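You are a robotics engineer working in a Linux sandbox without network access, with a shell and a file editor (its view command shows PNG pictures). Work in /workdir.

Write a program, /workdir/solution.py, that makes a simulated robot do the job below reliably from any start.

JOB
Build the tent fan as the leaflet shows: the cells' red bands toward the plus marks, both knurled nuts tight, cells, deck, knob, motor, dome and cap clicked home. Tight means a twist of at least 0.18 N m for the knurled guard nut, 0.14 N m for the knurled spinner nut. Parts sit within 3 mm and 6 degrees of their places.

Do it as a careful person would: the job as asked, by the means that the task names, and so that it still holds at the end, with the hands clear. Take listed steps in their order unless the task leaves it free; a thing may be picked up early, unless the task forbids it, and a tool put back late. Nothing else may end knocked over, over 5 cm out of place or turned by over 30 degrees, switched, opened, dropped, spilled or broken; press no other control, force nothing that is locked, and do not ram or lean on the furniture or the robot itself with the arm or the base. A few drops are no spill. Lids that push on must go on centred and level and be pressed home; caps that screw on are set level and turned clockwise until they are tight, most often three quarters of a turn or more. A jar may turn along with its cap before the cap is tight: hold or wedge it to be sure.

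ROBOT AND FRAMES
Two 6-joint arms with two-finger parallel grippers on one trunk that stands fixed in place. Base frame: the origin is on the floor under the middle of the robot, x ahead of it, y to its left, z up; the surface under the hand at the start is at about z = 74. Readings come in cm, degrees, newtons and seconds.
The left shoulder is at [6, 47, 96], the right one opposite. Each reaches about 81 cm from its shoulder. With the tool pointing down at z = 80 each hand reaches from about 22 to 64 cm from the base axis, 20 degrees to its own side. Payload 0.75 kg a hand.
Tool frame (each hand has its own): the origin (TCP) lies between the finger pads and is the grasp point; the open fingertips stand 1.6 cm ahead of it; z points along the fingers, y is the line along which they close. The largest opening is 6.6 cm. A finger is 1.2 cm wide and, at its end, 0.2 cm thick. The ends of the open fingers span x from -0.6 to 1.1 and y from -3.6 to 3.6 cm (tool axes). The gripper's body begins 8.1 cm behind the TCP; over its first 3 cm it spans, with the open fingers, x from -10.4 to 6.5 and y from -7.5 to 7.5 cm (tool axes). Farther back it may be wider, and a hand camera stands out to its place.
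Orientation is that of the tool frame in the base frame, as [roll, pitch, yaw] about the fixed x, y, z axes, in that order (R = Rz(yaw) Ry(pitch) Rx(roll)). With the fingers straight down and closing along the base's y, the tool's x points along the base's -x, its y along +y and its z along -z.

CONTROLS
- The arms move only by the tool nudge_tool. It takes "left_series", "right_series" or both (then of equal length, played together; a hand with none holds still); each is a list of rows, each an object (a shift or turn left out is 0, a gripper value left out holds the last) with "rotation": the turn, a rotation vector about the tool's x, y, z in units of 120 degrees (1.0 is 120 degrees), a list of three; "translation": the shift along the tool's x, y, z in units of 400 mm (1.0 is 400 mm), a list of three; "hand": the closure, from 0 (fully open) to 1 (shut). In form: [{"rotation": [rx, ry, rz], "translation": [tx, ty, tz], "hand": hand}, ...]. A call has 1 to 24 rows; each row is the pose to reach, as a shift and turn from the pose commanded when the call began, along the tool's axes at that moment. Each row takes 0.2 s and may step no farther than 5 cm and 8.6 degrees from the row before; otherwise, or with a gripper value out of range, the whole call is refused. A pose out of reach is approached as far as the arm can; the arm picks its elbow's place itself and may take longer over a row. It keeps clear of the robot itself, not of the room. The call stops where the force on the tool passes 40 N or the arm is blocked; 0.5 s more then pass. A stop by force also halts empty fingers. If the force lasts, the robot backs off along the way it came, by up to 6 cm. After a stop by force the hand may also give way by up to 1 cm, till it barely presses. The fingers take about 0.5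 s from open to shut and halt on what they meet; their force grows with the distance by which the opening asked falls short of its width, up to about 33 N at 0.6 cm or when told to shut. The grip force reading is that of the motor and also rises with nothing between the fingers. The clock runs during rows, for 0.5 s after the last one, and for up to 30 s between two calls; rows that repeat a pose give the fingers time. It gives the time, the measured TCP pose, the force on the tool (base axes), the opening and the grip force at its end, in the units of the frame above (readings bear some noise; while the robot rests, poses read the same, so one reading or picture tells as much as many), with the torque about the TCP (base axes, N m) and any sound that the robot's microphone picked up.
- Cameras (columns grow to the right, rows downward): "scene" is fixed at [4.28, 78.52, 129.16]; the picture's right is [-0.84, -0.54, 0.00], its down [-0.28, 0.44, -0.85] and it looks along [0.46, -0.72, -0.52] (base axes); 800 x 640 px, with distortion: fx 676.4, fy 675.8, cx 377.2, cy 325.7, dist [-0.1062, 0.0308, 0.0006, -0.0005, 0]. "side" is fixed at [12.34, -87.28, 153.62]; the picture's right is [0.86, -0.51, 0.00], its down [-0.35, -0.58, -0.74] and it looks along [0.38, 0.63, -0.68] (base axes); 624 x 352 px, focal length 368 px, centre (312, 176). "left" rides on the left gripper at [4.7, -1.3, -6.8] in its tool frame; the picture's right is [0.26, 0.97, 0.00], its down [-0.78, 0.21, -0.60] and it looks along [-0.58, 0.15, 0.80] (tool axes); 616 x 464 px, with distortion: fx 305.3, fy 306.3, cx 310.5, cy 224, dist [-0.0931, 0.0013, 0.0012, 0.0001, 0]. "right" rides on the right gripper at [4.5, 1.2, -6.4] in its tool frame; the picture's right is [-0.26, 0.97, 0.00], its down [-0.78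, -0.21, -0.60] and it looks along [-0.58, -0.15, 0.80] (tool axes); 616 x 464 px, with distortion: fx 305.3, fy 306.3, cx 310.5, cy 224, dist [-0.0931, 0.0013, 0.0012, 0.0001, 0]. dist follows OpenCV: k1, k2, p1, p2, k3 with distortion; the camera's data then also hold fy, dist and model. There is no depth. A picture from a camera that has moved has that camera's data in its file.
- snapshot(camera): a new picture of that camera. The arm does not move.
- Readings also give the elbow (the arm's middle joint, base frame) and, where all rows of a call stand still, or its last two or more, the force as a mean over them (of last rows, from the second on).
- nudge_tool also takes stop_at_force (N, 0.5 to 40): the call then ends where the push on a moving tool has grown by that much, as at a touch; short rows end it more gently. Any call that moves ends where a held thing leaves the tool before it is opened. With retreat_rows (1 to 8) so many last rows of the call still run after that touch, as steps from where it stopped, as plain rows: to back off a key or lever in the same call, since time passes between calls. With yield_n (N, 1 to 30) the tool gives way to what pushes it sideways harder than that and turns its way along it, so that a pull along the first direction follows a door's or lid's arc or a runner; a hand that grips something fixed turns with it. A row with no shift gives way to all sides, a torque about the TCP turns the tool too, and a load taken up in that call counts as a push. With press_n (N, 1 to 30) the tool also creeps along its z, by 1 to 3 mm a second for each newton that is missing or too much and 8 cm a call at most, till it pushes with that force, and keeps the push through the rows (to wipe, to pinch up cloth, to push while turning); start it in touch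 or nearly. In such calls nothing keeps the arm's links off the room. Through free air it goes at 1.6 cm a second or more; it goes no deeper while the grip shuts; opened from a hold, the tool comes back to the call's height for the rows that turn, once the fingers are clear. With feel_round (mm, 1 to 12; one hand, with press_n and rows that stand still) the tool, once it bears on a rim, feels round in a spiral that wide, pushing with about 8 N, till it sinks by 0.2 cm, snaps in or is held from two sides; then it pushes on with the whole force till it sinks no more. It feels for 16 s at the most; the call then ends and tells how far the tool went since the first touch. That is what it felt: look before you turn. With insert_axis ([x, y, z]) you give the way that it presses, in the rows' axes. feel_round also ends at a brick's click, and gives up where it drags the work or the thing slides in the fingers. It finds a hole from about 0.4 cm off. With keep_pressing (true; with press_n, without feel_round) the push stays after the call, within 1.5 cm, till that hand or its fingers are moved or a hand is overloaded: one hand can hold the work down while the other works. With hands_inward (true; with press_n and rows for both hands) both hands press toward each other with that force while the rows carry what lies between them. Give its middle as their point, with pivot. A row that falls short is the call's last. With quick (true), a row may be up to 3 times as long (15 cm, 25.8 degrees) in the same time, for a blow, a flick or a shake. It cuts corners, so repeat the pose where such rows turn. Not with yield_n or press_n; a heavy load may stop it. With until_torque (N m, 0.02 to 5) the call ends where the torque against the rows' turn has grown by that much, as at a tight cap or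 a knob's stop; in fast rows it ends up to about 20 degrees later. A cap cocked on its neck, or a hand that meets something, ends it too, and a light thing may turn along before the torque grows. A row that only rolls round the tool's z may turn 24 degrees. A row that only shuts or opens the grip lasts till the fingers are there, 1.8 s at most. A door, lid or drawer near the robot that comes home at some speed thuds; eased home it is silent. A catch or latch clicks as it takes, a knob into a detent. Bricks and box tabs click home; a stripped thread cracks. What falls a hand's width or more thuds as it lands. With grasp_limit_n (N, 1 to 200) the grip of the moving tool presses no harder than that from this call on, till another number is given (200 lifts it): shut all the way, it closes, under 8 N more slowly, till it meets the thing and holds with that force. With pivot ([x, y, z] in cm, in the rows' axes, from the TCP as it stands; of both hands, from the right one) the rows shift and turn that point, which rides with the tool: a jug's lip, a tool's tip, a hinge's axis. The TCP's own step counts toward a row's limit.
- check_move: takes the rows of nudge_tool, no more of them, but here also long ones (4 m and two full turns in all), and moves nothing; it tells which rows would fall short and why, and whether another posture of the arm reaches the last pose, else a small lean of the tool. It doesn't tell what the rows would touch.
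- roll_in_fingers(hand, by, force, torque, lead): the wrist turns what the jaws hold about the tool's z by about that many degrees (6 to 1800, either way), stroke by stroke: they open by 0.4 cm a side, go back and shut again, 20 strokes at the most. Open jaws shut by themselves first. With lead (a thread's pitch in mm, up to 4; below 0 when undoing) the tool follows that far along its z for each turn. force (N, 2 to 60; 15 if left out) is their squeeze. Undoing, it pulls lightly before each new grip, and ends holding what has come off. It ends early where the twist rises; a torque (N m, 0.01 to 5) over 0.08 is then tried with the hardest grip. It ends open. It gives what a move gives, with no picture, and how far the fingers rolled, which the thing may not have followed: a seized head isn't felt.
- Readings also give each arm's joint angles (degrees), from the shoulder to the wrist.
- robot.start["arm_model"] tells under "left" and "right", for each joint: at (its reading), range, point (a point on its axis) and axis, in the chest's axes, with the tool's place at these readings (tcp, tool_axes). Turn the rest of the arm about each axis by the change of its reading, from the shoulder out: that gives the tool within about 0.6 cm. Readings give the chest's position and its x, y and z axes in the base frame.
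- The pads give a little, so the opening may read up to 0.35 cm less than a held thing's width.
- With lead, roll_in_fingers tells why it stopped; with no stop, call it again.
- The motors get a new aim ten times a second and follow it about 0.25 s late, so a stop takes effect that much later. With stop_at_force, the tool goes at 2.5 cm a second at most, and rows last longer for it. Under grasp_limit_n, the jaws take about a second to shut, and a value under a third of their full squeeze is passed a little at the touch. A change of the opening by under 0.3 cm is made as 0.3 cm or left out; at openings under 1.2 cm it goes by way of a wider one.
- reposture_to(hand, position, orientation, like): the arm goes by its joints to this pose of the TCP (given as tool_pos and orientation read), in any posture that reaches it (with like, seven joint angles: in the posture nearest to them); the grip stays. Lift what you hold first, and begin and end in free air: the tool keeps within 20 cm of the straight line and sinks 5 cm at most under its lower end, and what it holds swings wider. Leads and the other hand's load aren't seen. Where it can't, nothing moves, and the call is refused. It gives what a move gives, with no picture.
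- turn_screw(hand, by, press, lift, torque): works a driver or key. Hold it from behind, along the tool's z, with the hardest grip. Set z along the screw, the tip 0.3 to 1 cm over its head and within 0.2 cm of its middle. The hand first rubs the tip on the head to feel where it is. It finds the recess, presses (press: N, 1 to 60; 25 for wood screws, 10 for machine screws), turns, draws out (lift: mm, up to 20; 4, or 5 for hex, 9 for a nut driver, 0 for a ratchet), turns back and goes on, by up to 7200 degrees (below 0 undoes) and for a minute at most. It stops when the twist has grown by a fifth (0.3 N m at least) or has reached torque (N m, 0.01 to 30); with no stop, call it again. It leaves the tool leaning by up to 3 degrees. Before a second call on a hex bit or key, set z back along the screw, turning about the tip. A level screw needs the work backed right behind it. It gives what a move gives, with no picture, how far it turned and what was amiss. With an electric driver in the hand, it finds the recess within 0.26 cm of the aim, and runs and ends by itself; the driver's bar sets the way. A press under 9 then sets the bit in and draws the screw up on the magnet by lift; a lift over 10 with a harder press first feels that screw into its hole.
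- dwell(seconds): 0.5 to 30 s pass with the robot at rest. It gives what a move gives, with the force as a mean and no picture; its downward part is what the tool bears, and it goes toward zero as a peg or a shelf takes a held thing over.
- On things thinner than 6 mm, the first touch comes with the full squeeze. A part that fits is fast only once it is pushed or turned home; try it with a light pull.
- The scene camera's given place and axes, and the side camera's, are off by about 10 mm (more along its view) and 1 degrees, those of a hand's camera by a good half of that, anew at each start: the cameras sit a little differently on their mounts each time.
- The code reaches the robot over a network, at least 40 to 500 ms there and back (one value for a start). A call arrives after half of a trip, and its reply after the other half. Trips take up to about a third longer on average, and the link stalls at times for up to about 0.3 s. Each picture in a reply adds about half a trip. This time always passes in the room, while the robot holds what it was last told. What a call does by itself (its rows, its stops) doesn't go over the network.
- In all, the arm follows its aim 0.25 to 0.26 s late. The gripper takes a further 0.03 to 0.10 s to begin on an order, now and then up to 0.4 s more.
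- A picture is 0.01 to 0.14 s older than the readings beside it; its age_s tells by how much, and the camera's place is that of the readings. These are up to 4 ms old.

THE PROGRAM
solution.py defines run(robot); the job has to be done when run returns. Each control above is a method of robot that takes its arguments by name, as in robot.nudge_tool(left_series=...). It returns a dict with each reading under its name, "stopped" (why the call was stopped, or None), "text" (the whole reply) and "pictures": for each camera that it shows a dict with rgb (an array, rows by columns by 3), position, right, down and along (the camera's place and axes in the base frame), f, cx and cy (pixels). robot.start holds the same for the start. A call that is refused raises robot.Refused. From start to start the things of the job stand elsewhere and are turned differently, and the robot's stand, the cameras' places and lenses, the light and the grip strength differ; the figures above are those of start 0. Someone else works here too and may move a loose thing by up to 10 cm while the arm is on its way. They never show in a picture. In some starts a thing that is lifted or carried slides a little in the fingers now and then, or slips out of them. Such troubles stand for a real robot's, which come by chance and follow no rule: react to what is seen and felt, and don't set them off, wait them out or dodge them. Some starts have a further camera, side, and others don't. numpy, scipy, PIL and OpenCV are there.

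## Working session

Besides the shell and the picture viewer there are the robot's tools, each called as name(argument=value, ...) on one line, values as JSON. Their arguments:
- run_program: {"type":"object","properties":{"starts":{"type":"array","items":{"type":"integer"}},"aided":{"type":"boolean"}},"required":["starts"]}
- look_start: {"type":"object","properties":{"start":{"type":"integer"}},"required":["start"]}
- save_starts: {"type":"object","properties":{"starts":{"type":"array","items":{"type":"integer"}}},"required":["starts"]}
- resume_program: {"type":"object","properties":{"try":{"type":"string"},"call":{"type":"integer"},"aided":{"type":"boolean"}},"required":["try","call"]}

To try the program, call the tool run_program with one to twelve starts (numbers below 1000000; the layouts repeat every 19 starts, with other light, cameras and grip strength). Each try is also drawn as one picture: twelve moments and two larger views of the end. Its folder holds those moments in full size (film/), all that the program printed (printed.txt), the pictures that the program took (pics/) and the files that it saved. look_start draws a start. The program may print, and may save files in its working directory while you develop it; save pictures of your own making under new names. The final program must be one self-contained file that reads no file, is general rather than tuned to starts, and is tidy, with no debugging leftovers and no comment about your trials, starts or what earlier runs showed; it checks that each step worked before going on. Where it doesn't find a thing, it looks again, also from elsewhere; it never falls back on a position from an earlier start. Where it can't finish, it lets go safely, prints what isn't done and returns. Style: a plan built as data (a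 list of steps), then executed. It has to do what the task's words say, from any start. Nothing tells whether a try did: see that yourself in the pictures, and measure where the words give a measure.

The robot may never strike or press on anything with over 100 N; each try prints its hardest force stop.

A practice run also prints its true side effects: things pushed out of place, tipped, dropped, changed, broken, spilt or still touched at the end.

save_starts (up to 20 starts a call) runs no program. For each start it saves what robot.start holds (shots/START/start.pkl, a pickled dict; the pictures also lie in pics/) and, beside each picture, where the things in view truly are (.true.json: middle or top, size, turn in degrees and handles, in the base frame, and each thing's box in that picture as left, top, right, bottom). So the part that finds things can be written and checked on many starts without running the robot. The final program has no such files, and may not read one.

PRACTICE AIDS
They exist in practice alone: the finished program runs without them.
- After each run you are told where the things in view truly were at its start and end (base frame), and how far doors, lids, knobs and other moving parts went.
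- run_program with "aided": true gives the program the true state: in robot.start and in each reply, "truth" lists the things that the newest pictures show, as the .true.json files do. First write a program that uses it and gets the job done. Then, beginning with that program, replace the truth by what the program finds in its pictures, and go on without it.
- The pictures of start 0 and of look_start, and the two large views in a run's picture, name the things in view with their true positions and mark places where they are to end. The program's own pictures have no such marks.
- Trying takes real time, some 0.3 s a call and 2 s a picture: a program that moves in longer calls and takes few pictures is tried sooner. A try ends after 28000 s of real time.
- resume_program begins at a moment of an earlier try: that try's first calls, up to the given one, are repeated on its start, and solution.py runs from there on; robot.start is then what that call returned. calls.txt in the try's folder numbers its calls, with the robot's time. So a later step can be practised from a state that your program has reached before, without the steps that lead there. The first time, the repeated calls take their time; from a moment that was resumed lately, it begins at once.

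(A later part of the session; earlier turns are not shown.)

```bash
cd /workdir && wc -l src/*.py && cat src/n_fit.py
```

```text
    94 src/a_geom.py
   137 src/b_mesh.py
   113 src/c_parts.py
   148 src/d_vision.py
    57 src/e_arm.py
   107 src/ex_lib.py
   157 src/f_belief.py
   170 src/g_motion.py
   108 src/h_search.py
   197 src/i_sight.py
    87 src/j_room.py
    68 src/k_grasps.py
   112 src/l_bench.py
   250 src/m_moves.py
   294 src/n_fit.py
   100 src/o_plan.py
  2199 total


# ---------------------------------------------------------------- fitting the parts

# frame: the part's place in the base. Heights above it: hover, where it clears all that is built; entry, where
# it meets its guide; firm, below which it may be pressed. force: the least with which it is pressed, unless it
# clicks. room: how far the fingers can open there. lean: the fingers' slope along x, to keep them off a wall.
# twist: for a nut, how tight it has to be (N m). presses: the kinds to press on while a catch is open; spare: how
# many catches may be left for the last step, as the motor's lets go when something knocks the top of the fan.
Seat = namedtuple("Seat", "kind frame hover entry firm force room lean twist presses spare",
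                  defaults=(1.1, 0.0, 0.0, (), 0))
THREAD = 0.62
ASIDE = ((0, 0, 0), (0, 0, 0), (1, 0, 1), (-1, 0, -1), (0, 1, -1), (0, -1, 1))
RAMP = (4, 8, 12, 16, 20, 24, 28, 31)
HARDEST = 34
FEW_EDGES = 45


def bear_down(hand, forces, enough=lambda force: False):
    """Presses where the hand is, harder and harder."""
    place = hand.local
    for force in forces:
        hand.push(shifted(place, (hand.local[2, 3] - place[2, 3] - 0.1) * Z), force)
        if enough(force) or hand.force > HARDEST:
            break


def bear_home(bench, least=0):
    """Presses with so many newtons at least, and harder while a catch is open."""
    bear_down(bench.builder, RAMP, lambda force: force >= least and not bench.open_catches())


def see_work(bench):
    """A view by the builder, which has to show the base or what is built on it, as far as the load lets it."""
    hand, base, place = bench.builder, bench.base, bench.base.middle()
    view = in_hand(bench, hand) if hand.load else bench.look(hand)
    shown = view.has(base, POOR_FIT) or view.edges_of(base)[0] < FEW_EDGES if hand.load else view.has(base)
    if not shown or norm(base.middle() - place) > 2:
        raise Trouble("the base is not where it was")
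    return view


def peek(bench, view):
    """Looks at the work from aside, past the load that hides it, until two views show it or one at least."""
    hand, points, marker, shown = bench.builder, bench.points(), view.marker(bench.base), 0
    shifts = [carry(turn(Z, yaw), (way, 0, rise)) for way, rise in ((7, 0), (11, 0), (14, 3)) for yaw in range(0, 360, 30)]
    options = [(shifted(hand.local, shift), 12 * norm(shift) - min(view.edges_after(marker, shift), 250))
               for shift in shifts if laden_room(hand, shifted(hand.local, shift), points) > 1]
    for _ in range(3):
        tool, _ = cheapest(options, lambda tool: posture_cost(hand, tool))
        if tool is None or shown == 2:
            break
        bench.travel(hand, hand.joints_for(tool))
        shown += in_hand(bench, hand).has(bench.base)
        options = [(other, cost) for other, cost in options if gap(other, tool)[0] > 10]
    if not shown:
        raise Trouble("the base does not show")


def come_over(bench, place, roll, point=TIPS):
    """Brings this point of the tool straight down to a place in the base's frame, with the wrist so rolled."""
    hand = bench.builder

    def tool(above):
        target = carry(bench.base.world(), place + above * Z)
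        yaw = yaw_of(target - shoulder(hand.side)) - roll
        return pose(target, DOWN, yaw) @ pose(-point)
    if gap(hand.local, tool(3))[1] > 30 or norm((hand.local - tool(3))[:2, 3]) > 1.5:
        bench.travel(hand, hand.joints_for(tool(5)))
    hand.go(tool(3))
    see_work(bench)
    hand.go(tool(1))
    see_work(bench)
    for above in (0.65, 0.3, 0.0):
        hand.creep(tool(above), point)


def press_on(bench, part):
    """Presses on top of a fitted part with the fingertips."""
    hand, (opening, height) = bench.builder, CLICKING[part.kind]
    hand.open_to(opening)
    come_over(bench, part.seat.frame[:3, 3] + (height + 0.9) * Z, np.clip(SIDE[hand.side] * hand.q[5], -120, 120))
    hand.descend(2.0)
    bear_home(bench)
    hand.push(hand.local)
    withdraw(hand, 3)


class Fitting:
    """The part that the builder holds, on its way into a seat."""

    def __init__(self, bench, seat):
        self.bench, self.hand, self.part, self.seat = bench, bench.builder, bench.builder.load, seat
        self.frame, self.aside = seating(bench, self.part, seat, inv(self.part.local))[0], np.eye(4)
        if self.frame is None:
            raise Trouble(f"the {seat.kind} is held in a way that does not suit its seat")

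    def tool(self, height):
        return self.bench.base.world() @ shifted(self.aside @ self.frame, height * Z) @ inv(self.part.local)

    def offset(self):
        """Where the part is from its seat."""
        return (inv(self.bench.base.world()) @ self.part.world() - self.aside @ self.frame)[:3, 3]

    def hover(self):
        for _ in range(3):
            self.bench.travel(self.hand, self.hand.joints_for(self.tool(self.seat.hover)))
            view = in_hand(self.bench, self.hand)
            if view.edges_of(self.bench.base)[0] < 2 * FEW_EDGES or not view.has(self.bench.base):
                peek(self.bench, view)
                self.bench.travel(self.hand, self.hand.joints_for(self.tool(self.seat.hover)))
            if norm(self.offset()[:2]) < 0.8:
                return
        raise Trouble(f"the {self.seat.kind} does not get over its seat")

    def line_up(self):
        """Comes down by sight to just over the entry; tells whether the part is well centred there."""
        entry = self.seat.entry
        self.hover()
        for height in (entry + 2.0, entry + 1.3):
            self.hand.go(self.tool(height))
            see_work(self.bench)
        for height in (entry + 0.85, entry + 0.4):
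            self.hand.creep(self.tool(height), self.part.local[:3, 3])
        return norm(self.offset()[:2]) < 0.12

    def sink(self):
        """Lowers the part until it bears on something; tells whether it went in."""
        self.hand.descend(self.offset()[2] + 0.3)
        if self.offset()[2] > self.seat.firm and norm(self.offset()[:2]) < 0.25:
            bear_down(self.hand, RAMP[:2], lambda force: self.offset()[2] < self.seat.firm)
        return self.offset()[2] < self.seat.firm and norm(self.offset()[:2]) < 0.35

    def press(self):
        """Presses the part down, until it clicks if it is of that kind."""
        if self.part.kind in CLICKING:
            bear_home(self.bench, self.seat.force)
        else:
            bear_down(self.hand, [self.seat.force])

    def let_go(self):
        belief, hand, part = self.bench.belief, self.hand, self.part
        hand.push(hand.local)
        hand.open_to(max(GRIPS[part.kind].width + self.seat.room, 1.6))
        hand.load = None
        belief.attach(part, self.bench.base)
        belief.loosen(part, SLID)
        belief.loosen(self.bench.base, NUDGED)
        withdraw(hand, 4)


def insert(bench, seat):
    hand = bench.builder
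    part = min(bench.loose(seat.kind), key=lambda part: (not part.known, norm(part.middle() - bench.site)))
    fetch(bench, part, seat)
    fitting = Fitting(bench, seat)
    for x, y, yaw in ASIDE:
        fitting.aside = pose(0.12 * np.array((x, y, 0)), yaw=2.5 * yaw * (seat.kind == "motor"))
        if any(fitting.line_up() for _ in range(3)) and fitting.sink():
            part.seat = seat
            fitting.press()
            fitting.let_go()
            return part
        hand.push(hand.local)
        hand.go(shifted(hand.local, (seat.hover - fitting.offset()[2]) * Z))
    raise Trouble(f"the {seat.kind} does not go in")


def home_of(bench, part):
    """Where in the base a part should be, turned as it is."""
    return inv(bench.base.world()) @ part.twin_of(bench.base.world() @ part.seat.frame)


def settle(bench, part):
    """From now on the part is known to be home."""
    turned = 3.0 if part.kind == "dome" else 1.0
    bench.belief.reset(part, home_of(bench, part), bench.base, spread_of(0.02, (0.2, 0.2, turned)))


def fit_part(bench, seat):
    """Puts a part into this seat, unless one is there, and sees that it has stayed."""
    part = next((part for part in bench.parts if part.seat is seat), None) or insert(bench, seat)
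    for pressed in sorted(bench.parts, key=lambda other: other is not part):
        if pressed.seat and pressed.kind in seat.presses and bench.open_catches():
            press_on(bench, pressed)
    view, home = see_work(bench), home_of(bench, part)
    home[2, 3] += np.clip(part.local[2, 3] - home[2, 3], 0, THREAD if seat.twist else 0)
    fit, off, tilt = view.fits.get(part), norm((part.local - home)[:3, 3]), angle(part.local[:3, 2], home[:3, 2])
    if view.shows(part) and (off > 0.4 or tilt > 6) or fit and fit.count > 25 and fit.share < POOR_FIT:
        bench.belief.attach(part, None)
        part.seat = None
        raise Trouble(f"the {part.kind} does not sit in its place")
    if seat.presses and bench.open_catches() > seat.spare:
        raise Trouble("a catch does not click")
    if part.kind in CLICKING:
        settle(bench, part)
    return part


# ---------------------------------------------------------------- tightening and the last press

STROKE = 300
MARGIN_OF_TWIST = 1.8


class Tightening:
    """The builder's fingers at a nut that sits on its thread."""

    def __init__(self, bench, nut):
        self.bench, self.hand, self.nut, self.seat = bench, bench.builder, nut, nut.seat
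        self.width, self.height = GRIPS[nut.kind].width, 0.5

    def place(self):
        return self.seat.frame[:3, 3] + self.height * Z

    def let_go(self):
        self.hand.open_to(self.width + self.seat.room)

    def grip(self, force):
        """Tells whether the fingers shut on the nut; if they met the wider hub or nothing, their height is put right."""
        self.hand.shut(force)
        excess = self.hand.width - self.width
        if -0.45 < excess < 0.15:
            return True
        self.height = np.clip(self.height + math.copysign(0.2, excess), 0.3, 0.9)
        self.let_go()
        return False

    def run_down(self):
        """Spins the nut down its thread, with a light grip and push, until it resists."""
        hand, point, centred = self.hand, TIPS * Z, False
        for _ in range(12):
            if not centred:
                come_over(self.bench, self.place(), -STROKE / 2, point)
            centred = False
            if not self.grip(12):
                continue
            hand.relax(8)
            stopped = hand.roll(STROKE, 15, until_torque=0.12)
            self.bench.belief.loosen(self.nut, spread_of((0.01, 0.01, 0.12), 0.1))
            if hand.width < self.width - 0.45:
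                raise Trouble(f"the fingers slid off the {self.seat.kind}")
            hand.relax()
            self.let_go()
            if stopped:
                return
            hand.roll(-STROKE, 23)
            see_work(self.bench)
            centred = np.abs(carry(inv(self.bench.base.world()) @ hand.local, point) - self.place()).max() < 0.2
        raise Trouble(f"the {self.seat.kind} does not run down")

    def wring(self):
        """Turns the nut on in small steps under a push and the hardest grip; tells whether it got tight."""
        hand, twists, tight = self.hand, [], False
        come_over(self.bench, self.place() - 0.1 * Z, -20)
        hand.relax()
        for _ in range(3):
            hand.roll(2, 2, TIPS)
            twists.append(hand.twist)
        if self.grip(200):
            bear_home(self.bench)
            bear_down(hand, [10])
            for _ in range(8):
                hand.roll(4, 2, TIPS)
                tight = hand.twist - np.mean(twists) >= MARGIN_OF_TWIST * self.seat.twist
                if tight:
                    break
            bear_home(self.bench)
            hand.push(hand.local)
            self.let_go()
        return tight


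def tighten(bench, seat):
    tightening, bench.base.period = Tightening(bench, fit_part(bench, seat)), PERIOD["dome"]
    for part in bench.parts:
        if part.carrier() is bench.base:
            part.shape = SPUN.get(part.kind, part.shape)
    tightening.let_go()
    for _ in range(3):
        tightening.run_down()
        if tightening.wring():
            settle(bench, tightening.nut)
            return withdraw(bench.builder, 4)
    raise Trouble(f"the {seat.kind} does not get tight")


def press_home(bench):
    """Presses on top of the fan until any catch below that has let go takes again."""
    for _ in range(4):
        if bench.open_catches():
            press_on(bench, bench.parts[-1])
    if bench.open_catches():
        raise Trouble("a catch does not stay shut")
```

```bash
cd /workdir && cat src/o_plan.py src/g_motion.py
```

```text
# ---------------------------------------------------------------- the plan

Step = namedtuple("Step", "name action arguments", defaults=((),))
ATTEMPTS = 5


def fitting_of(name, *seat, **more):
    return Step(f"fit {name}", fit_part, (Seat(*seat, **more),))


def screwing_of(name, *seat, **more):
    fitting = fitting_of(name, *seat, **more)
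    return fitting, Step(f"tighten {name}", tighten, fitting.arguments)


PLAN = [
    Step("find the parts", survey),
    Step("choose where to build", choose_site),
    Step("bring the base there", place_base),
    *(fitting_of(f"cell {bay + 1}", "cell", pose((CELL_BAYS[bay], 1.88, 1.5)) @ turn(X, -90), 4.5, 1.2, 0.95, 0,
                 room=0.5, lean=lean, presses=["cell"]) for bay, lean in ((0, -0.2), (3, 0.2), (1, 0), (2, 0))),
    fitting_of("the speed board", "board", pose((1.2, -4.3, 1.15)), 4.0, 0.6, 0.25, 4, room=0.5, presses=["cell"]),
    fitting_of("the deck", "deck", pose(2.6 * Z), 4.8, 1.5, 0.32, 0, presses=["deck"]),
    fitting_of("the knob", "knob", pose((4.2, -4.3, 3.5)), 4.0, 0.85, 0.5, 0, presses=["knob", "deck"]),
    fitting_of("the motor", "motor", pose(3.4 * Z), 4.0, 1.0, 0.5, 0, presses=["motor", "knob"]),
    fitting_of("the sleeve", "sleeve", pose(3.4 * Z), 10.0, 1.0, 0.5, 4, presses=["motor"]),
    fitting_of("the guard bowl", "bowl", pose(6.4 * Z), 7.0, 1.6, 0.6, 4),
    *screwing_of("the guard nut", "nut", pose(6.66 * Z), 6.8, 1.45, THREAD + 0.38, 4, twist=0.18),
    fitting_of("the propeller", "propeller", pose(8.35 * Z), 6.4, 3.35, 0.7, 4),
    *screwing_of("the spinner nut", "spinner", pose(10.75 * Z), 4.0, 0.95, THREAD + 0.25, 4, twist=0.14),
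    fitting_of("the dome", "dome", pose(9.73 * Z), 4.5, 0.5, 0.35, 12, presses=["dome"], spare=1),
    fitting_of("the cap", "cap", pose(13.33 * Z), 3.7, 0.65, 0.4, 0, presses=["cap"], spare=1),
    Step("press everything home", press_home),
]


def free_fingers(hand):
    """Opens the fingers, unless they hold a load, and lifts them away from what they were at."""
    if hand.closure == 1 and not hand.load:
        hand.open_to(max(hand.width + 0.6, 1.6))
    if hand.local[2, 3] < TABLE + 19:
        hand.follow([raised(hand, hand.local, height) for height in (1.5, 3.0, 4.5)], 2.0)


def recover(bench):
    """Frees the hands after a trouble, and sets down what they still hold."""
    for hand in bench.hands:
        hand.relax()
        if hand.load and not holds(bench, hand):
            hand.load.rest_on_table(bench.belief, hand.load.world(), ANYWHERE)
            hand.load = None
        free_fingers(hand)
        if hand.load:
            set_down(bench, hand)
    if bench.base.placed:
        locate(bench, bench.base)


def clear_hand(bench, hand):
    """Lowers what a hand still holds onto whatever is under it, lets go and draws back."""
    if hand.load:
        hand.land(shifted(hand.local, (TABLE - carry(hand.load.world(), hand.load.shape.points)[:, 2].min()) * Z))
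        hand.load.rest_on_table(bench.belief, hand.load.world(), NUDGED)
        hand.load = None
    free_fingers(hand)
    bench.park(hand)


def attempt(name, action):
    """Tells whether an action ran to its end."""
    try:
        action()
    except (Trouble, ValueError) as trouble:
        print(f"{name}: {trouble}")
        return False
    return True


def carry_out(bench, step):
    for _ in range(ATTEMPTS):
        if attempt(step.name, lambda: step.action(bench, *step.arguments)):
            return True
        if not any(attempt("recover", lambda: recover(bench)) for _ in range(3)):
            break
    return False


def execute(bench, plan):
    undone = list(plan)
    while undone and carry_out(bench, undone[0]):
        undone.pop(0)
    for hand in bench.hands:
        attempt("clear the hands", lambda: clear_hand(bench, hand))
    print("Not done: " + "; ".join(step.name for step in undone) if undone else "The fan is built.")


def run(robot):
    execute(Bench(robot), PLAN)


# ---------------------------------------------------------------- moving a hand

OPENING = 6.6
DESCENT = 0.25
TIPS = np.array([0.3, 0.0, 1.55])
# Degrees that each joint gives for a newton metre; the rolling joints bear no load in a push.
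GIVE = np.array([0.0, 1 / 4.6, 1 / 3.95, 0.0, 1 / 2.0, 0.0])
DROOP = np.array([0.0, 0.35, 0.0, 0.0, 0.0, 0.0])


class Trouble(Exception):
    """Something did not go as planned."""


def reachable(q, spare=0.0):
    return ((q > USABLE[:, 0] + spare) & (q < USABLE[:, 1] - spare)).all()


def play(side, q):
    """How far friction lets each joint trail its command, either way (degrees)."""
    reach = norm((carry(forward(side, q), -11 * Z) - shoulder(side))[:2])
    return np.array([0.09, 0.06 + 0.016 * reach, 0.42, 0.2, 0.24, 0.13])


def between(side, start, end, pace):
    """Joint angles from start (left out) to end, in steps that a row may take."""
    count = 1
    while True:
        path = [start + (end - start) * share for share in np.linspace(0, 1, count + 1)]
        tools = [forward(side, q) for q in path]
        longest = max(max(np.divide(gap(a, b), (pace, 1.8 * pace))) for a, b in zip(tools, tools[1:]))
        if longest <= 1:
            return path[1:]
        count = math.ceil(count * longest)


class Hand(Arm):
    """Moves one arm, taking up the play of its joints, and keeps the belief in step with its readings."""

    def __init__(self, robot, belief, side, sounds):
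        super().__init__(belief, side)
        self.robot, self.sounds, self.closure, self.load, self.table_tone = robot, sounds, 0.0, None, None
        self.read(robot.start)
        self.lag = DROOP.copy()
        self.aim = self.q - self.lag
        self.mount = inv(forward(side, self.q)) @ Picture(robot.start["pictures"][side]).told
        self.camera.local = self.mount.copy()

    def read(self, reply):
        axes = Rotation.from_euler("xyz", reply[f"{self.side}_orientation"], degrees=True).as_matrix()
        self.moved_to(pose(reply[f"{self.side}_tool_pos"], axes))
        self.width = reply[f"{self.side}_gripper_width"]
        self.force, self.twist = reply[f"{self.side}_ft_force"][2], reply[f"{self.side}_ft_torque"][2]

    def call(self, control, **arguments):
        try:
            reply = getattr(self.robot, control)(**arguments)
        except self.robot.Refused as refusal:
            raise Trouble(f"{control} was refused: {refusal}") from refusal
        for line in re.findall(r"^heard:.*", reply["text"], re.MULTILINE):
            self.sounds.update(re.findall(r"snap|pop", line))
        return reply

    def command(self, aims, **options):
        """Plays these joint commands as rows, and tells why they were stopped, if they were."""
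        for first in range(0, len(aims), 20):
            origin, chunk = inv(forward(self.side, self.aim)), aims[first:first + 20]
            steps = [pose_step(origin @ forward(self.side, aim)) for aim in chunk]
            rows = [dict(translation=(step[:3] / 40).tolist(), rotation=(np.degrees(step[3:]) / 120).tolist(),
                         hand=self.closure) for step in steps]
            reply = self.call("nudge_tool", **{f"{self.side}_series": rows}, **options)
            self.read(reply)
            self.aim = chunk[-1]
            if reply["stopped"] or np.abs(self.aim - self.q).max() > 12:
                self.aim, self.lag = self.q, DROOP.copy()
                return reply["stopped"] or "it fell short"
        return None

    def lag_after(self, start, goal):
        """How far the joints trail their commands once they have made this move."""
        return np.where(np.abs(goal - start) < 0.06, self.lag, DROOP - np.sign(goal - start) * play(self.side, goal))

    def aims_through(self, goals, pace):
        """Commands that make the readings pass through these joint angles."""
        aims, q = [self.aim], self.q
        for goal in goals:
            lag = self.lag_after(q, goal)
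            if np.abs(lag - self.lag).max() > 0.8:
                aims += between(self.side, aims[-1], q - lag, 4.5)
            aims += between(self.side, aims[-1], goal - lag, pace)
            q, self.lag = goal, lag
        return aims[1:]

    def follow(self, goals, pace=4.0):
        """Goes through these joint angles in free air."""
        stopped = self.command(self.aims_through(goals, pace))
        if stopped:
            raise Trouble(f"the {self.side} arm was stopped: {stopped}")
        self.aim = self.q - self.lag

    def line_to(self, tool):
        count = 1 + int(max(np.divide(gap(self.local, tool), (2.0, 6.0))))
        goals = [self.joints_for(blend(self.local, tool, (k + 1) / count)) for k in range(count)]
        if not all(reachable(q, -3) for q in goals):
            raise Trouble(f"the {self.side} arm cannot reach")
        return goals

    def go(self, tool, pace=2.0):
        self.follow(self.line_to(tool), pace)

    def land(self, tool):
        """A move that may end early, at a touch."""
        self.command(self.aims_through(self.line_to(tool), 2.0), stop_at_force=15)

    def creep(self, tool, point=TIPS):
        """A last small move of a point of the tool: the two joints with least friction take up its sideways error."""
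        miss, light = carry(tool, point) - carry(self.local, point), [0, 4]
        goal = self.joints_for(shifted(self.local, miss[2] * Z))
        steps = self.local[:3, :3] @ (adjoint(pose(-point)) @ jacobian(self.side, self.q))[:3, light]
        goal[light] += np.linalg.lstsq(steps[:2], miss[:2], rcond=0.1)[0]
        self.follow([goal], 1.0)

    def descend(self, depth):
        """Comes down in short steps until the tool bears on something; the elbow is braced against that."""
        top = self.local[2, 3]
        for gone in np.arange(1, depth / DESCENT + 1) * DESCENT:
            goal = self.joints_for(shifted(self.local, -DESCENT * Z))
            lag = self.lag_after(self.q, goal)
            lag[2] = -0.8 * play(self.side, self.q)[2]
            aim, self.lag = self.aim + goal - self.q + self.lag - lag, lag
            if self.command([aim] * 2) or self.local[2, 3] > top - gone + 0.3:
                break

    def aim_for(self, tool, force):
        """The command with which the tool bears straight down at this pose with so many newtons."""
        goal = self.joints_for(tool)
        torque = -force * tool[2, :3] @ jacobian(self.side, goal)[:3] / math.radians(1) / 100
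        return goal - self.lag + GIVE * torque

    def push(self, tool, force=0.0):
        """Makes for a pose that may be blocked, and bears down there."""
        aim = self.aim_for(tool, force)
        return self.command(between(self.side, self.aim, aim, 0.4) + [aim])

    def relax(self, force=0.0):
        """Brings the command to where the joints are, so that nothing but this push makes them drift."""
        self.lag = DROOP.copy()
        self.command([self.aim_for(self.local, force)] * 2)

    def roll(self, degrees, step, about=(0, 0, 0), **options):
        """Turns about the tool's z through this point, on top of whatever push there is."""
        start, count = forward(self.side, self.aim) @ pose(about), math.ceil(abs(degrees) / step)
        return self.command([inverse(self.side, start @ turn(Z, degrees * (k + 1) / count) @ inv(pose(about)))
                             for k in range(count)], **options)

    def open_to(self, width):
        self.closure = float(np.clip(1 - width / OPENING, 0, 1))
        self.command([self.aim] * 2)

    def shut(self, force):
        self.closure = 1.0
        self.command([self.aim] * 3, grasp_limit_n=force)

    def snapshot(self):
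        picture = Picture(self.call("snapshot", camera=self.side)["pictures"][self.side], self.table_tone)
        self.table_tone, self.fingers.shape = picture.table_tone, finger_shape(self.width)
        self.moved_to(picture.told @ inv(self.mount))
        return picture
```

```bash
cd /workdir && cat src/m_moves.py src/l_bench.py src/k_grasps.py
```

```text
# ---------------------------------------------------------------- picking up, putting down, making room

SPOTS = np.array([(x, y, TABLE) for x in range(24, 70, 2) for y in range(-70, 71, 2)], float)
PITCHES = (0, -15, 15, -25, 25, -35, 35, -42, 42, -50, 50)
SITE_RADIUS = 9.3


def shows_load(view):
    return any(view.shows(view.hand.load) or view.track(view.hand.load, leeway) for leeway in (2.0, 4.0))


def holds(bench, hand):
    """Whether the load is still in the fingers; a thin wall between them has to be seen."""
    width = GRIPS[hand.load.kind].width
    return hand.width > min(width - 0.7, 1.0) if width > 1 else shows_load(bench.look(hand))


def in_hand(bench, hand):
    """Takes a view, which has to show the load in the fingers."""
    view = bench.look(hand)
    if hand.width < GRIPS[hand.load.kind].width - 0.7 or not shows_load(view):
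        raise Trouble(f"the {hand.load.kind} is not in the fingers as it was")
    return view


def pick(bench, hand, part, tool):
    planned, grip = part.world(), GRIPS[part.kind]

    def grasp():
        """Follows what is seen of the part; where that is taken by something round, its spin does not count."""
        seen = part.world()
        unspun = pose(seen[:3, 3], aligning(planned[:3, 2], seen[:3, 2]) @ planned[:3, :3])
        return (seen if part.period == 360 else unspun) @ inv(planned) @ tool
    hand.open_to(open_width(part))
    bench.travel(hand, hand.joints_for(tool @ pose(-6 * Z)))
    for back in (2.5, 1.0, 0.3):
        if not bench.look(hand).has(part) or gap(grasp(), tool)[0] > 1.2:
            raise Trouble(f"the {part.kind} is not where it was")
        hand.go(grasp() @ pose(-back * Z))
    hand.land(grasp())
    hand.shut(grip.force)
    if abs(hand.width - grip.width + 0.1) > 0.5:
        raise Trouble(f"the fingers missed the {part.kind}")
    bench.belief.attach(part, hand)
    bench.belief.loosen(part, SLID)
    hand.load = part
    hand.go(shifted(hand.local, 2.5 * Z))
    view = in_hand(bench, hand)
    if part.kind == "motor":
        part.local = part.local @ turn(Z, max(range(-45, 45, 3), key=lambda yaw: view.plug_share(part, yaw)))
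        bench.belief.loosen(part, SLID)
        view.track(part)


def withdraw(hand, distance):
    hand.go(hand.local @ pose(-distance * Z))


def put(bench, hand, frame):
    part = hand.load
    bench.travel(hand, hand.joints_for(shifted(frame, 2.5 * Z) @ inv(part.local)))
    shows_load(bench.look(hand))
    tool = frame @ inv(part.local)
    for height in (1.0, 0.3):
        hand.go(shifted(tool, height * Z))
    hand.push(shifted(tool, -0.2 * Z))
    hand.push(hand.local)
    hand.open_to(open_width(part))
    hand.load = None
    part.rest_on_table(bench.belief, part.world(), NUDGED)
    withdraw(hand, 5)


def footprint(part):
    """The radius of the room that a part needs on the table, with that for the fingers."""
    across = norm((part.shape.points - part.shape.middle) @ part.rests[0][:2, :3].T, axis=1).max()
    return max(across + 0.7, GRIPS[part.kind].width / 2 + 3)


def distances(places, part):
    return cKDTree(carry(part.world(), part.shape.cloud)[:, :2]).query(np.asarray(places)[..., :2])[0]


def blockers(bench, part, place):
    return [other for other in bench.loose() if other is not part and distances(place, other) < footprint(part)]


def crowding(bench, part):
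    """For each spot, the cost of moving what is in this part's way there; off the table it is endless."""
    radius, room = footprint(part), np.array([bench.table.room(spot) for spot in SPOTS])
    cost = np.where(room > radius - 0.5, np.maximum(12 - room, 0) / 4, math.inf)
    for other in bench.loose():
        if other is not part:
            short = radius - distances(SPOTS, other)
            cost += (short > 0) * (5 + other.shape.radius / 3) + np.clip(short + 2, 0, 2) / 5
    return cost


def choose_site(bench):
    """Chooses the arm that builds and the place where it does so with the least moving about."""
    best, crowded = math.inf, crowding(bench, bench.base)
    late = [part for part in bench.parts if KINDS.index(part.kind) > KINDS.index("bowl")]
    crowded += sum(3.0 * (distances(SPOTS, part) < 17) for part in late)
    for hand in bench.hands:
        cost = crowded + (np.abs(reach_to(hand, SPOTS) - 43) / 5) ** 3 + np.maximum(28 - np.abs(SPOTS[:, 1]), 0) / 2
        cost += sum(3.0 for part in bench.parts if reach_to(hand, part.middle()) > 68)
        if cost.min() < best:
            best, bench.builder, bench.site = cost.min(), hand, SPOTS[cost.argmin()]
    if best == math.inf:
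        raise Trouble("there is no room to build")


def remoteness(bench, part, places, reclining):
    """How much is left to do with a part that lies there before the builder can use it."""
    reach, from_site = reach_to(bench.builder, places), norm((places - bench.site)[..., :2], axis=-1)
    cost = np.interp(reach, (26, 34, 52, 57, 57.5, 68, 69, 120), (8, 0, 0, 1.5, 8, 11, 17, 22))
    if part is bench.base:
        return np.where(from_site < 1.5, 0, 9 + cost)
    if part.kind == "motor" and reclining:
        cost = np.interp(reach, (26, 44, 54, 60, 68, 69, 120), (32, 25, 21, 21, 26, 32, 37))
    return cost + np.maximum(21 - from_site, 0) / 3 + np.where(from_site < SITE_RADIUS + footprint(part), 99, 0)


def destinations(bench, hand, part, spoken_for, free):
    """The best few poses in which this hand might put a part down, with their costs."""
    crowded, reach, options = crowding(bench, part), reach_to(hand, SPOTS), []
    for place, radius in spoken_for:
        crowded[norm((SPOTS - place)[:, :2], axis=1) < radius + footprint(part) - 1] = math.inf
    if free:
        crowded[crowded > 5] = math.inf
    for rest in part.rests[::2]:
        cost = crowded + remoteness(bench, part, SPOTS, lying(rest)) + norm(SPOTS - part.middle(), axis=1) / 50
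        rank = cost + np.interp(reach, (24, 30, 57, 70, 72), (99, 0, 0, 5, 99))
        if lying(rest) and not hand.load:
            rank[norm(SPOTS - part.middle(), axis=1) < 6] = math.inf
        for _ in range(7):
            index = rank.argmin()
            if rank[index] > 90:
                break
            inward = yaw_of(shoulder(bench.builder.side) - SPOTS[index])
            for yaw in range(-180, 180, 15):
                frame = pose(SPOTS[index], yaw=inward + yaw) @ rest
                frame[:2, 3] += SPOTS[index, :2] - carry(frame, part.shape.middle)[:2]
                options.append((frame, cost[index] + (abs(yaw) / 15 if part.kind == "motor" and lying(rest) else 0)))
            rank[norm(SPOTS - SPOTS[index], axis=1) < 5] = math.inf
    return options


def landing(hand, part, grasp, options, points):
    """The cheapest of these poses for a part so held; one that is stood up may lean a little and settle."""
    def eased(frame, cost):
        pointing = (frame @ grasp)[:3, 2]
        over = angle(pointing, -Z) - 47
        if over > 0 and lying(part.world()) and not lying(frame):
            edge = frame[:3, 3] + 1.3 * unit(pointing * (1, 1, 0))
            frame, cost = pose(edge) @ turn(np.cross(Z, pointing), min(over, 12)) @ pose(-edge) @ frame, cost + over / 4
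        return frame, cost

    def cost_there(frame):
        cost = posture_cost(hand, frame @ grasp)
        return cost if cost == math.inf else cost + room_cost(frame @ grasp, open_width(part), points)
    upmost = min(part.twins(np.eye(4)), key=lambda twin: (part.rests[0] @ twin @ grasp)[2, 2])
    options = [(frame @ upmost if lying(frame) else frame, cost) for frame, cost in options]
    return cheapest([eased(*option) for option in options if (option[0] @ grasp)[2, 2] < -0.45], cost_there)


def set_down(bench, hand):
    part = hand.load
    frame, _ = landing(hand, part, inv(part.local), destinations(bench, hand, part, (), True), bench.points())
    if frame is None:
        raise Trouble(f"there is no place to put the {part.kind} down")
    put(bench, hand, frame)


def plan_move(bench, part, spoken_for, points, worst):
    """The hand, its pose at the part and the part's next pose, or None if all cost more than worst."""
    best, movable = None, [other for other in bench.loose() if other is not bench.base]
    clear = points if spoken_for[1:] else bench.points(part, *movable)
    for hand in bench.hands:
        reach = reach_to(hand, part.middle())
        options = destinations(bench, hand, part, spoken_for, len(spoken_for) > 1) if reach < 84 else []
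        least = min((cost for _, cost in options), default=math.inf)
        grasps = [(tool, cost + posture_cost(hand, tool)) for tool, cost in grasps_of(part, PITCHES) if options]
        for tool, cost in sorted(grasps, key=lambda grasp: grasp[1]):
            if cost + least >= worst:
                break
            cost += room_cost(tool, open_width(part), points)
            if cost + least < worst:
                cheap = [(frame, there) for frame, there in options if cost + there < worst]
                frame, there = landing(hand, part, inv(part.world()) @ tool, cheap, clear)
                if cost + there < worst:
                    best, worst = (hand, tool, frame), cost + there
    return best


def move(bench, part, spoken_for=()):
    """Takes a part to a better place, or else moves away one of the parts that hinder this."""
    plan = plan_move(bench, part, spoken_for, bench.points(part), 90)
    if plan:
        hand, tool, frame = plan
        claim = carry(frame, part.shape.middle), footprint(part)
        in_the_way = blockers(bench, part, claim[0])
    else:
        claim = part.middle(), footprint(part) + 3
        in_the_way = sorted((other for other in bench.loose() if other is not part and distances(claim[0], other) < 13
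                             and not (other is bench.base and other.placed)), key=lambda other: distances(claim[0], other))
    if plan and not in_the_way:
        pick(bench, hand, part, tool)
        put(bench, hand, frame)
    elif in_the_way and len(spoken_for) < 2:
        locate(bench, in_the_way[0])
        move(bench, in_the_way[0], (*spoken_for, claim))
    else:
        raise Trouble(f"neither hand can move the {part.kind}")


def place_base(bench):
    for _ in range(10):
        locate(bench, bench.base)
        if norm((bench.base.middle() - bench.site)[:2]) < 3:
            bench.base.placed = True
            return
        move(bench, bench.base)
    raise Trouble("the base does not get to its place")


def seating(bench, part, seat, grasp):
    """Of the twins of a seat, the one that suits the builder best with this grasp, and its cost."""
    def askew(tool):
        facing_in = max(-tool[:3, 0] @ seat.frame[:3, 3], 0)
        return angle(tool[:3, 2], seat.lean * X - Z) / 3 + facing_in / 2
    return cheapest([(twin, askew(twin @ grasp)) for twin in part.twins(seat.frame)],
                    lambda twin: posture_cost(bench.builder, bench.base.world() @ twin @ grasp))


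def fetch(bench, part, seat):
    """Gets a part into the builder's fingers from straight above, moving it first if need be."""
    hand = bench.builder
    for _ in range(8):
        locate(bench, part)
        points, back = bench.points(part), inv(part.world())
        grasps = [(tool, cost + posture_cost(hand, tool)) for tool, cost in grasps_of(part, (0,))]
        tool, cost = cheapest(grasps, lambda tool: room_cost(tool, open_width(part), points)
                              + seating(bench, part, seat, back @ tool)[1])
        if cost < 14:
            return pick(bench, hand, part, tool)
        move(bench, part)
    raise Trouble(f"the {part.kind} does not get within reach")


# ---------------------------------------------------------------- the bench: hands, parts and looking for them

KINDS = ("base", "cell", "cell", "cell", "cell", "board", "deck", "knob", "motor", "sleeve", "bowl", "nut",
         "propeller", "spinner", "dome", "cap")
# The parts that click home, each with the fingers' opening and the height over its origin at which to press on it.
CLICKING = dict(cell=(0, 0.9), deck=(3.5, 1.8), knob=(0, 1.4), motor=(2.55, 3.0), dome=(3.7, 4.2), cap=(0, 1.4))
# Places on the left arm's side at which it looks, round by round; the right arm's are their mirror images.
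SURVEY = (((38, 12), (57, 10), (60, 40), (38, 44)), ((48, 56), (32, 28), (50, 26), (66, 22), (48, -3), (32, -2)))


class Bench:
    """All that is known of the work."""

    def __init__(self, robot):
        self.belief, self.sounds = Belief(), Counter()
        self.hands = [Hand(robot, self.belief, side, self.sounds) for side in SIDE]
        self.parts = [self.belief.add(Part(kind), np.zeros((6, 6))) for kind in KINDS]
        self.base, self.table, self.builder, self.site = self.parts[0], None, None, None

    def loose(self, kind=None):
        return [part for part in self.parts if part.parent is None and kind in (None, part.kind)]

    def open_catches(self):
        """How many catches are open: one snaps for each clicking part that goes home, and pops when it lets go."""
        fitted = [part for part in self.parts if part.seat and part.kind in CLICKING]
        return max(len(fitted) + self.sounds["pop"] - self.sounds["snap"], 0)

    def points(self, *left_out):
        """What a hand must keep clear of."""
        clouds = [carry(part.world(), part.shape.cloud) for part in self.parts
                  if part.known and part not in left_out and part.parent not in self.hands]
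        return np.concatenate([self.table.wall if self.table else np.zeros((0, 3)), *clouds])

    def park(self, hand):
        home = pose(shoulder(hand.side) + (20, 0, 6), DOWN)
        if gap(hand.local, home)[0] > 4:
            travel(hand, hand.joints_for(home), self.points())

    def travel(self, hand, goal):
        for other in self.hands:
            if other is not hand:
                self.park(other)
        travel(hand, goal, self.points())

    def look(self, hand, kinds=()):
        """Takes a view, and searches it for these kinds of part and for those that are not where they were."""
        for part in self.parts:
            if part.seat and part.shape in (SHAPES["bowl"], SHAPES["propeller"], SHAPES["dome"]):
                self.belief.loosen(part, spread_of(0.01, (0.05, 0.05, 3.0)))
        view = View(hand, self.parts)
        gone = {part.kind for part in self.loose() if view.edges_of(part)[0] > 25 and not view.has(part)}
        if gone or kinds:
            view.search(gone | set(kinds))
        return view

    def look_at(self, hand, target, distance, kinds=(), roll=None):
        """Views a place from as straight above as the arm allows, in the part of the picture that the fingers leave."""
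        line, points = hand.mount[:3, :3] @ unit((0, -0.2, 1)), self.points()
        facing, wanted = about_z(yaw_of(target - shoulder(hand.side))), hand.q.copy()
        wanted[5], options = wanted[5] if roll is None else roll, []
        for out, aside, yaw in product((-15, 0, 15, 25, 35), range(-24, 25, 12), range(-165, 166, 15)):
            axes = facing @ about_y(-out) @ spin(X * math.radians(aside)) @ about_z(yaw) @ DOWN
            q = hand.joints_for(pose(target - axes @ (line * distance + hand.mount[:3, 3]), axes))
            if reachable(q, 5):
                options.append((q, max(angle(axes @ line, -Z), 8) + 0.05 * np.abs(q - wanted).sum()
                                + (0 if roll is None else 0.2 * abs(q[5] - roll))))
        q, _ = cheapest(options, lambda q: math.inf if hand_room(hand.tool_at(q), OPENING, points) < 2 else 0)
        if q is None:
            return None
        if not hand.load and hand.closure:
            hand.open_to(OPENING)
        self.travel(hand, q)
        return self.look(hand, kinds)

    def nearer_hand(self, place):
        """The builder if it reaches the place well, or else the hand whose shoulder is nearer."""
        return min(self.hands, key=lambda hand: max(reach_to(hand, place), 55) - (hand is self.builder))


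def reach_to(hand, places):
    return norm(np.asarray(places)[..., :2] - shoulder(hand.side)[:2], axis=-1)


def survey(bench):
    """Looks over the table until every part is found; the first round also maps the table."""
    for targets in SURVEY:
        views = []
        for hand, (x, y) in product(bench.hands, targets):
            missing = {part.kind for part in bench.parts if not part.known}
            if missing or not bench.table:
                views.append(bench.look_at(hand, np.array((x, -SIDE[hand.side] * y, TABLE)), 33,
                                           missing if bench.table else set(KINDS)))
        bench.table = bench.table or Table([view.ground() for view in views if view])
    missing = [part.kind for part in bench.parts if not part.known]
    if missing:
        raise Trouble("found no " + ", no ".join(missing))


def locate(bench, part):
    """Makes sure of where a loose part is and how it is turned; failing that, looks for it elsewhere."""
    for distance, roll in ((25, None), (36, None), (28, 90), (28, -90), (None, None), (25, None)):
        if distance is None:
            part.known = False
            survey(bench)
            continue
        hand = bench.nearer_hand(part.middle())
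        view = bench.look_at(hand, part.middle(), distance, {part.kind}, roll)
        if view and part.known and view.has(part, SURE_FIT):
            return
    raise Trouble(f"the {part.kind} does not show")


# ---------------------------------------------------------------- choosing grasps

# width and force: between the fingers; height: of the fingertips on the upright part; middle: where on
# its axis a lying part is taken; places: x, y and the yaw at which the fingers close along y.
Grip = namedtuple("Grip", "width force height middle places")
ACROSS = [(0, 0, yaw) for yaw in range(0, 180, 15)]
WALLS = [(*carry(turn(Z, yaw), (along, -6.345, 0))[:2], yaw) for yaw in (0, 90, 270) for along in (-4.4, -2.2, 0, 2.2, 4.4)]
RIM = [(*carry(turn(Z, yaw), (0, -7.4, 0))[:2], yaw) for yaw in range(0, 360, 15)]
GRIPS = dict(
    base=Grip(0.31, 200, 1.6, None, WALLS), cell=Grip(1.8, 25, 0.0, 0.0, ACROSS),
    board=Grip(1.34, 25, 0.42, None, [(-1.02, 0, 0)]), deck=Grip(4.8, 200, 0.95, None, ACROSS),
    knob=Grip(2.2, 25, 0.25, 0.7, ACROSS), motor=Grip(3.3, 200, 1.4, 2.1, ACROSS),
    sleeve=Grip(5.74, 15, 1.2, 1.4, ACROSS), bowl=Grip(0.31, 200, 2.3, None, RIM),
    nut=Grip(4.14, 25, 0.2, 0.6, ACROSS), propeller=Grip(3.0, 25, 1.45, None, ACROSS),
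    spinner=Grip(2.56, 25, 0.2, 0.7, ACROSS), dome=Grip(4.8, 200, 3.35, None, ACROSS),
    cap=Grip(4.2, 25, 0.83, 0.95, ACROSS))
MARGIN = 0.55
# How far a grasp of a lying part may lean sideways, and how far the fingertips then reach past its axis.
LEANS = ((0, 0.45), (12, 0.45), (24, 0.45), (31, 0.38), (38, 0.3), (43, 0.25), (47, 0.2))


def open_width(part):
    return min(GRIPS[part.kind].width + 2 * MARGIN, OPENING)


def grasps_of(part, pitches):
    """Poses of the tool for taking a part where it is, each with a cost for its lean and its lever."""
    grip, frame = GRIPS[part.kind], part.world()
    if lying(frame):
        middle, yaw = carry(frame, Z * grip.middle), yaw_of(frame[:3, 2])
        holds = [(pose(middle, DOWN, yaw + flip) @ turn(X, sign * roll) @ pose(depth * Z), roll / 5)
                 for flip, sign in product((0, 180), (1, -1)) for roll, depth in LEANS if roll or sign > 0]
    else:
        holds = [(frame @ pose((x, y, grip.height), DOWN, yaw + flip), math.hypot(x, y) / 1.5)
                 for x, y, yaw in grip.places for flip in (0, 180)]
    return [(hold @ pose(-0.55 * abs(math.sin(math.radians(pitch))) * Z) @ turn(Y, pitch) @ pose(-TIPS),
             cost + abs(pitch) / 10 + (grip.width < 1) * (pitch / 10) ** 2) for hold, cost in holds for pitch in pitches]


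def posture_cost(hand, tool):
    """How awkward a pose is for the arm."""
    q = hand.joints_for(tool)
    if not reachable(q, 2):
        return math.inf
    stretch = (q[1] > 62) * (q[1] - 37) + max(45 - q[2], 0) / 10
    return stretch + max(30 - q[4], 0) / 10 + (q[3] / 70) ** 2 + (q[5] / 120) ** 2


def room_cost(tool, width, points):
    """How near the hand comes to other things at a pose and as it backs off from there."""
    room = min(hand_room(tool @ pose(-back * Z), width, points) for back in (0, 1.5, 4))
    tips = carry(tool, [TIPS + (x, y * (width / 2 + 0.2), 0) for x in (-0.5, 0.5) for y in (-1, 1)])
    scraping = max(TABLE + 0.05 - tips[:, 2].min(), 0)
    return math.inf if room < 0.05 or scraping > 0.5 else 8 * max(0.8 - room, 0) + 12 * scraping


def cheapest(options, extra_cost):
    """The option with the least sum of its own cost and the extra one; options are (thing, cost)."""
    best = None, math.inf
    for thing, cost in sorted(options, key=lambda option: option[1]):
        if cost >= best[1]:
            break
        cost += extra_cost(thing)
        if cost < best[1]:
            best = thing, cost
    return best
```

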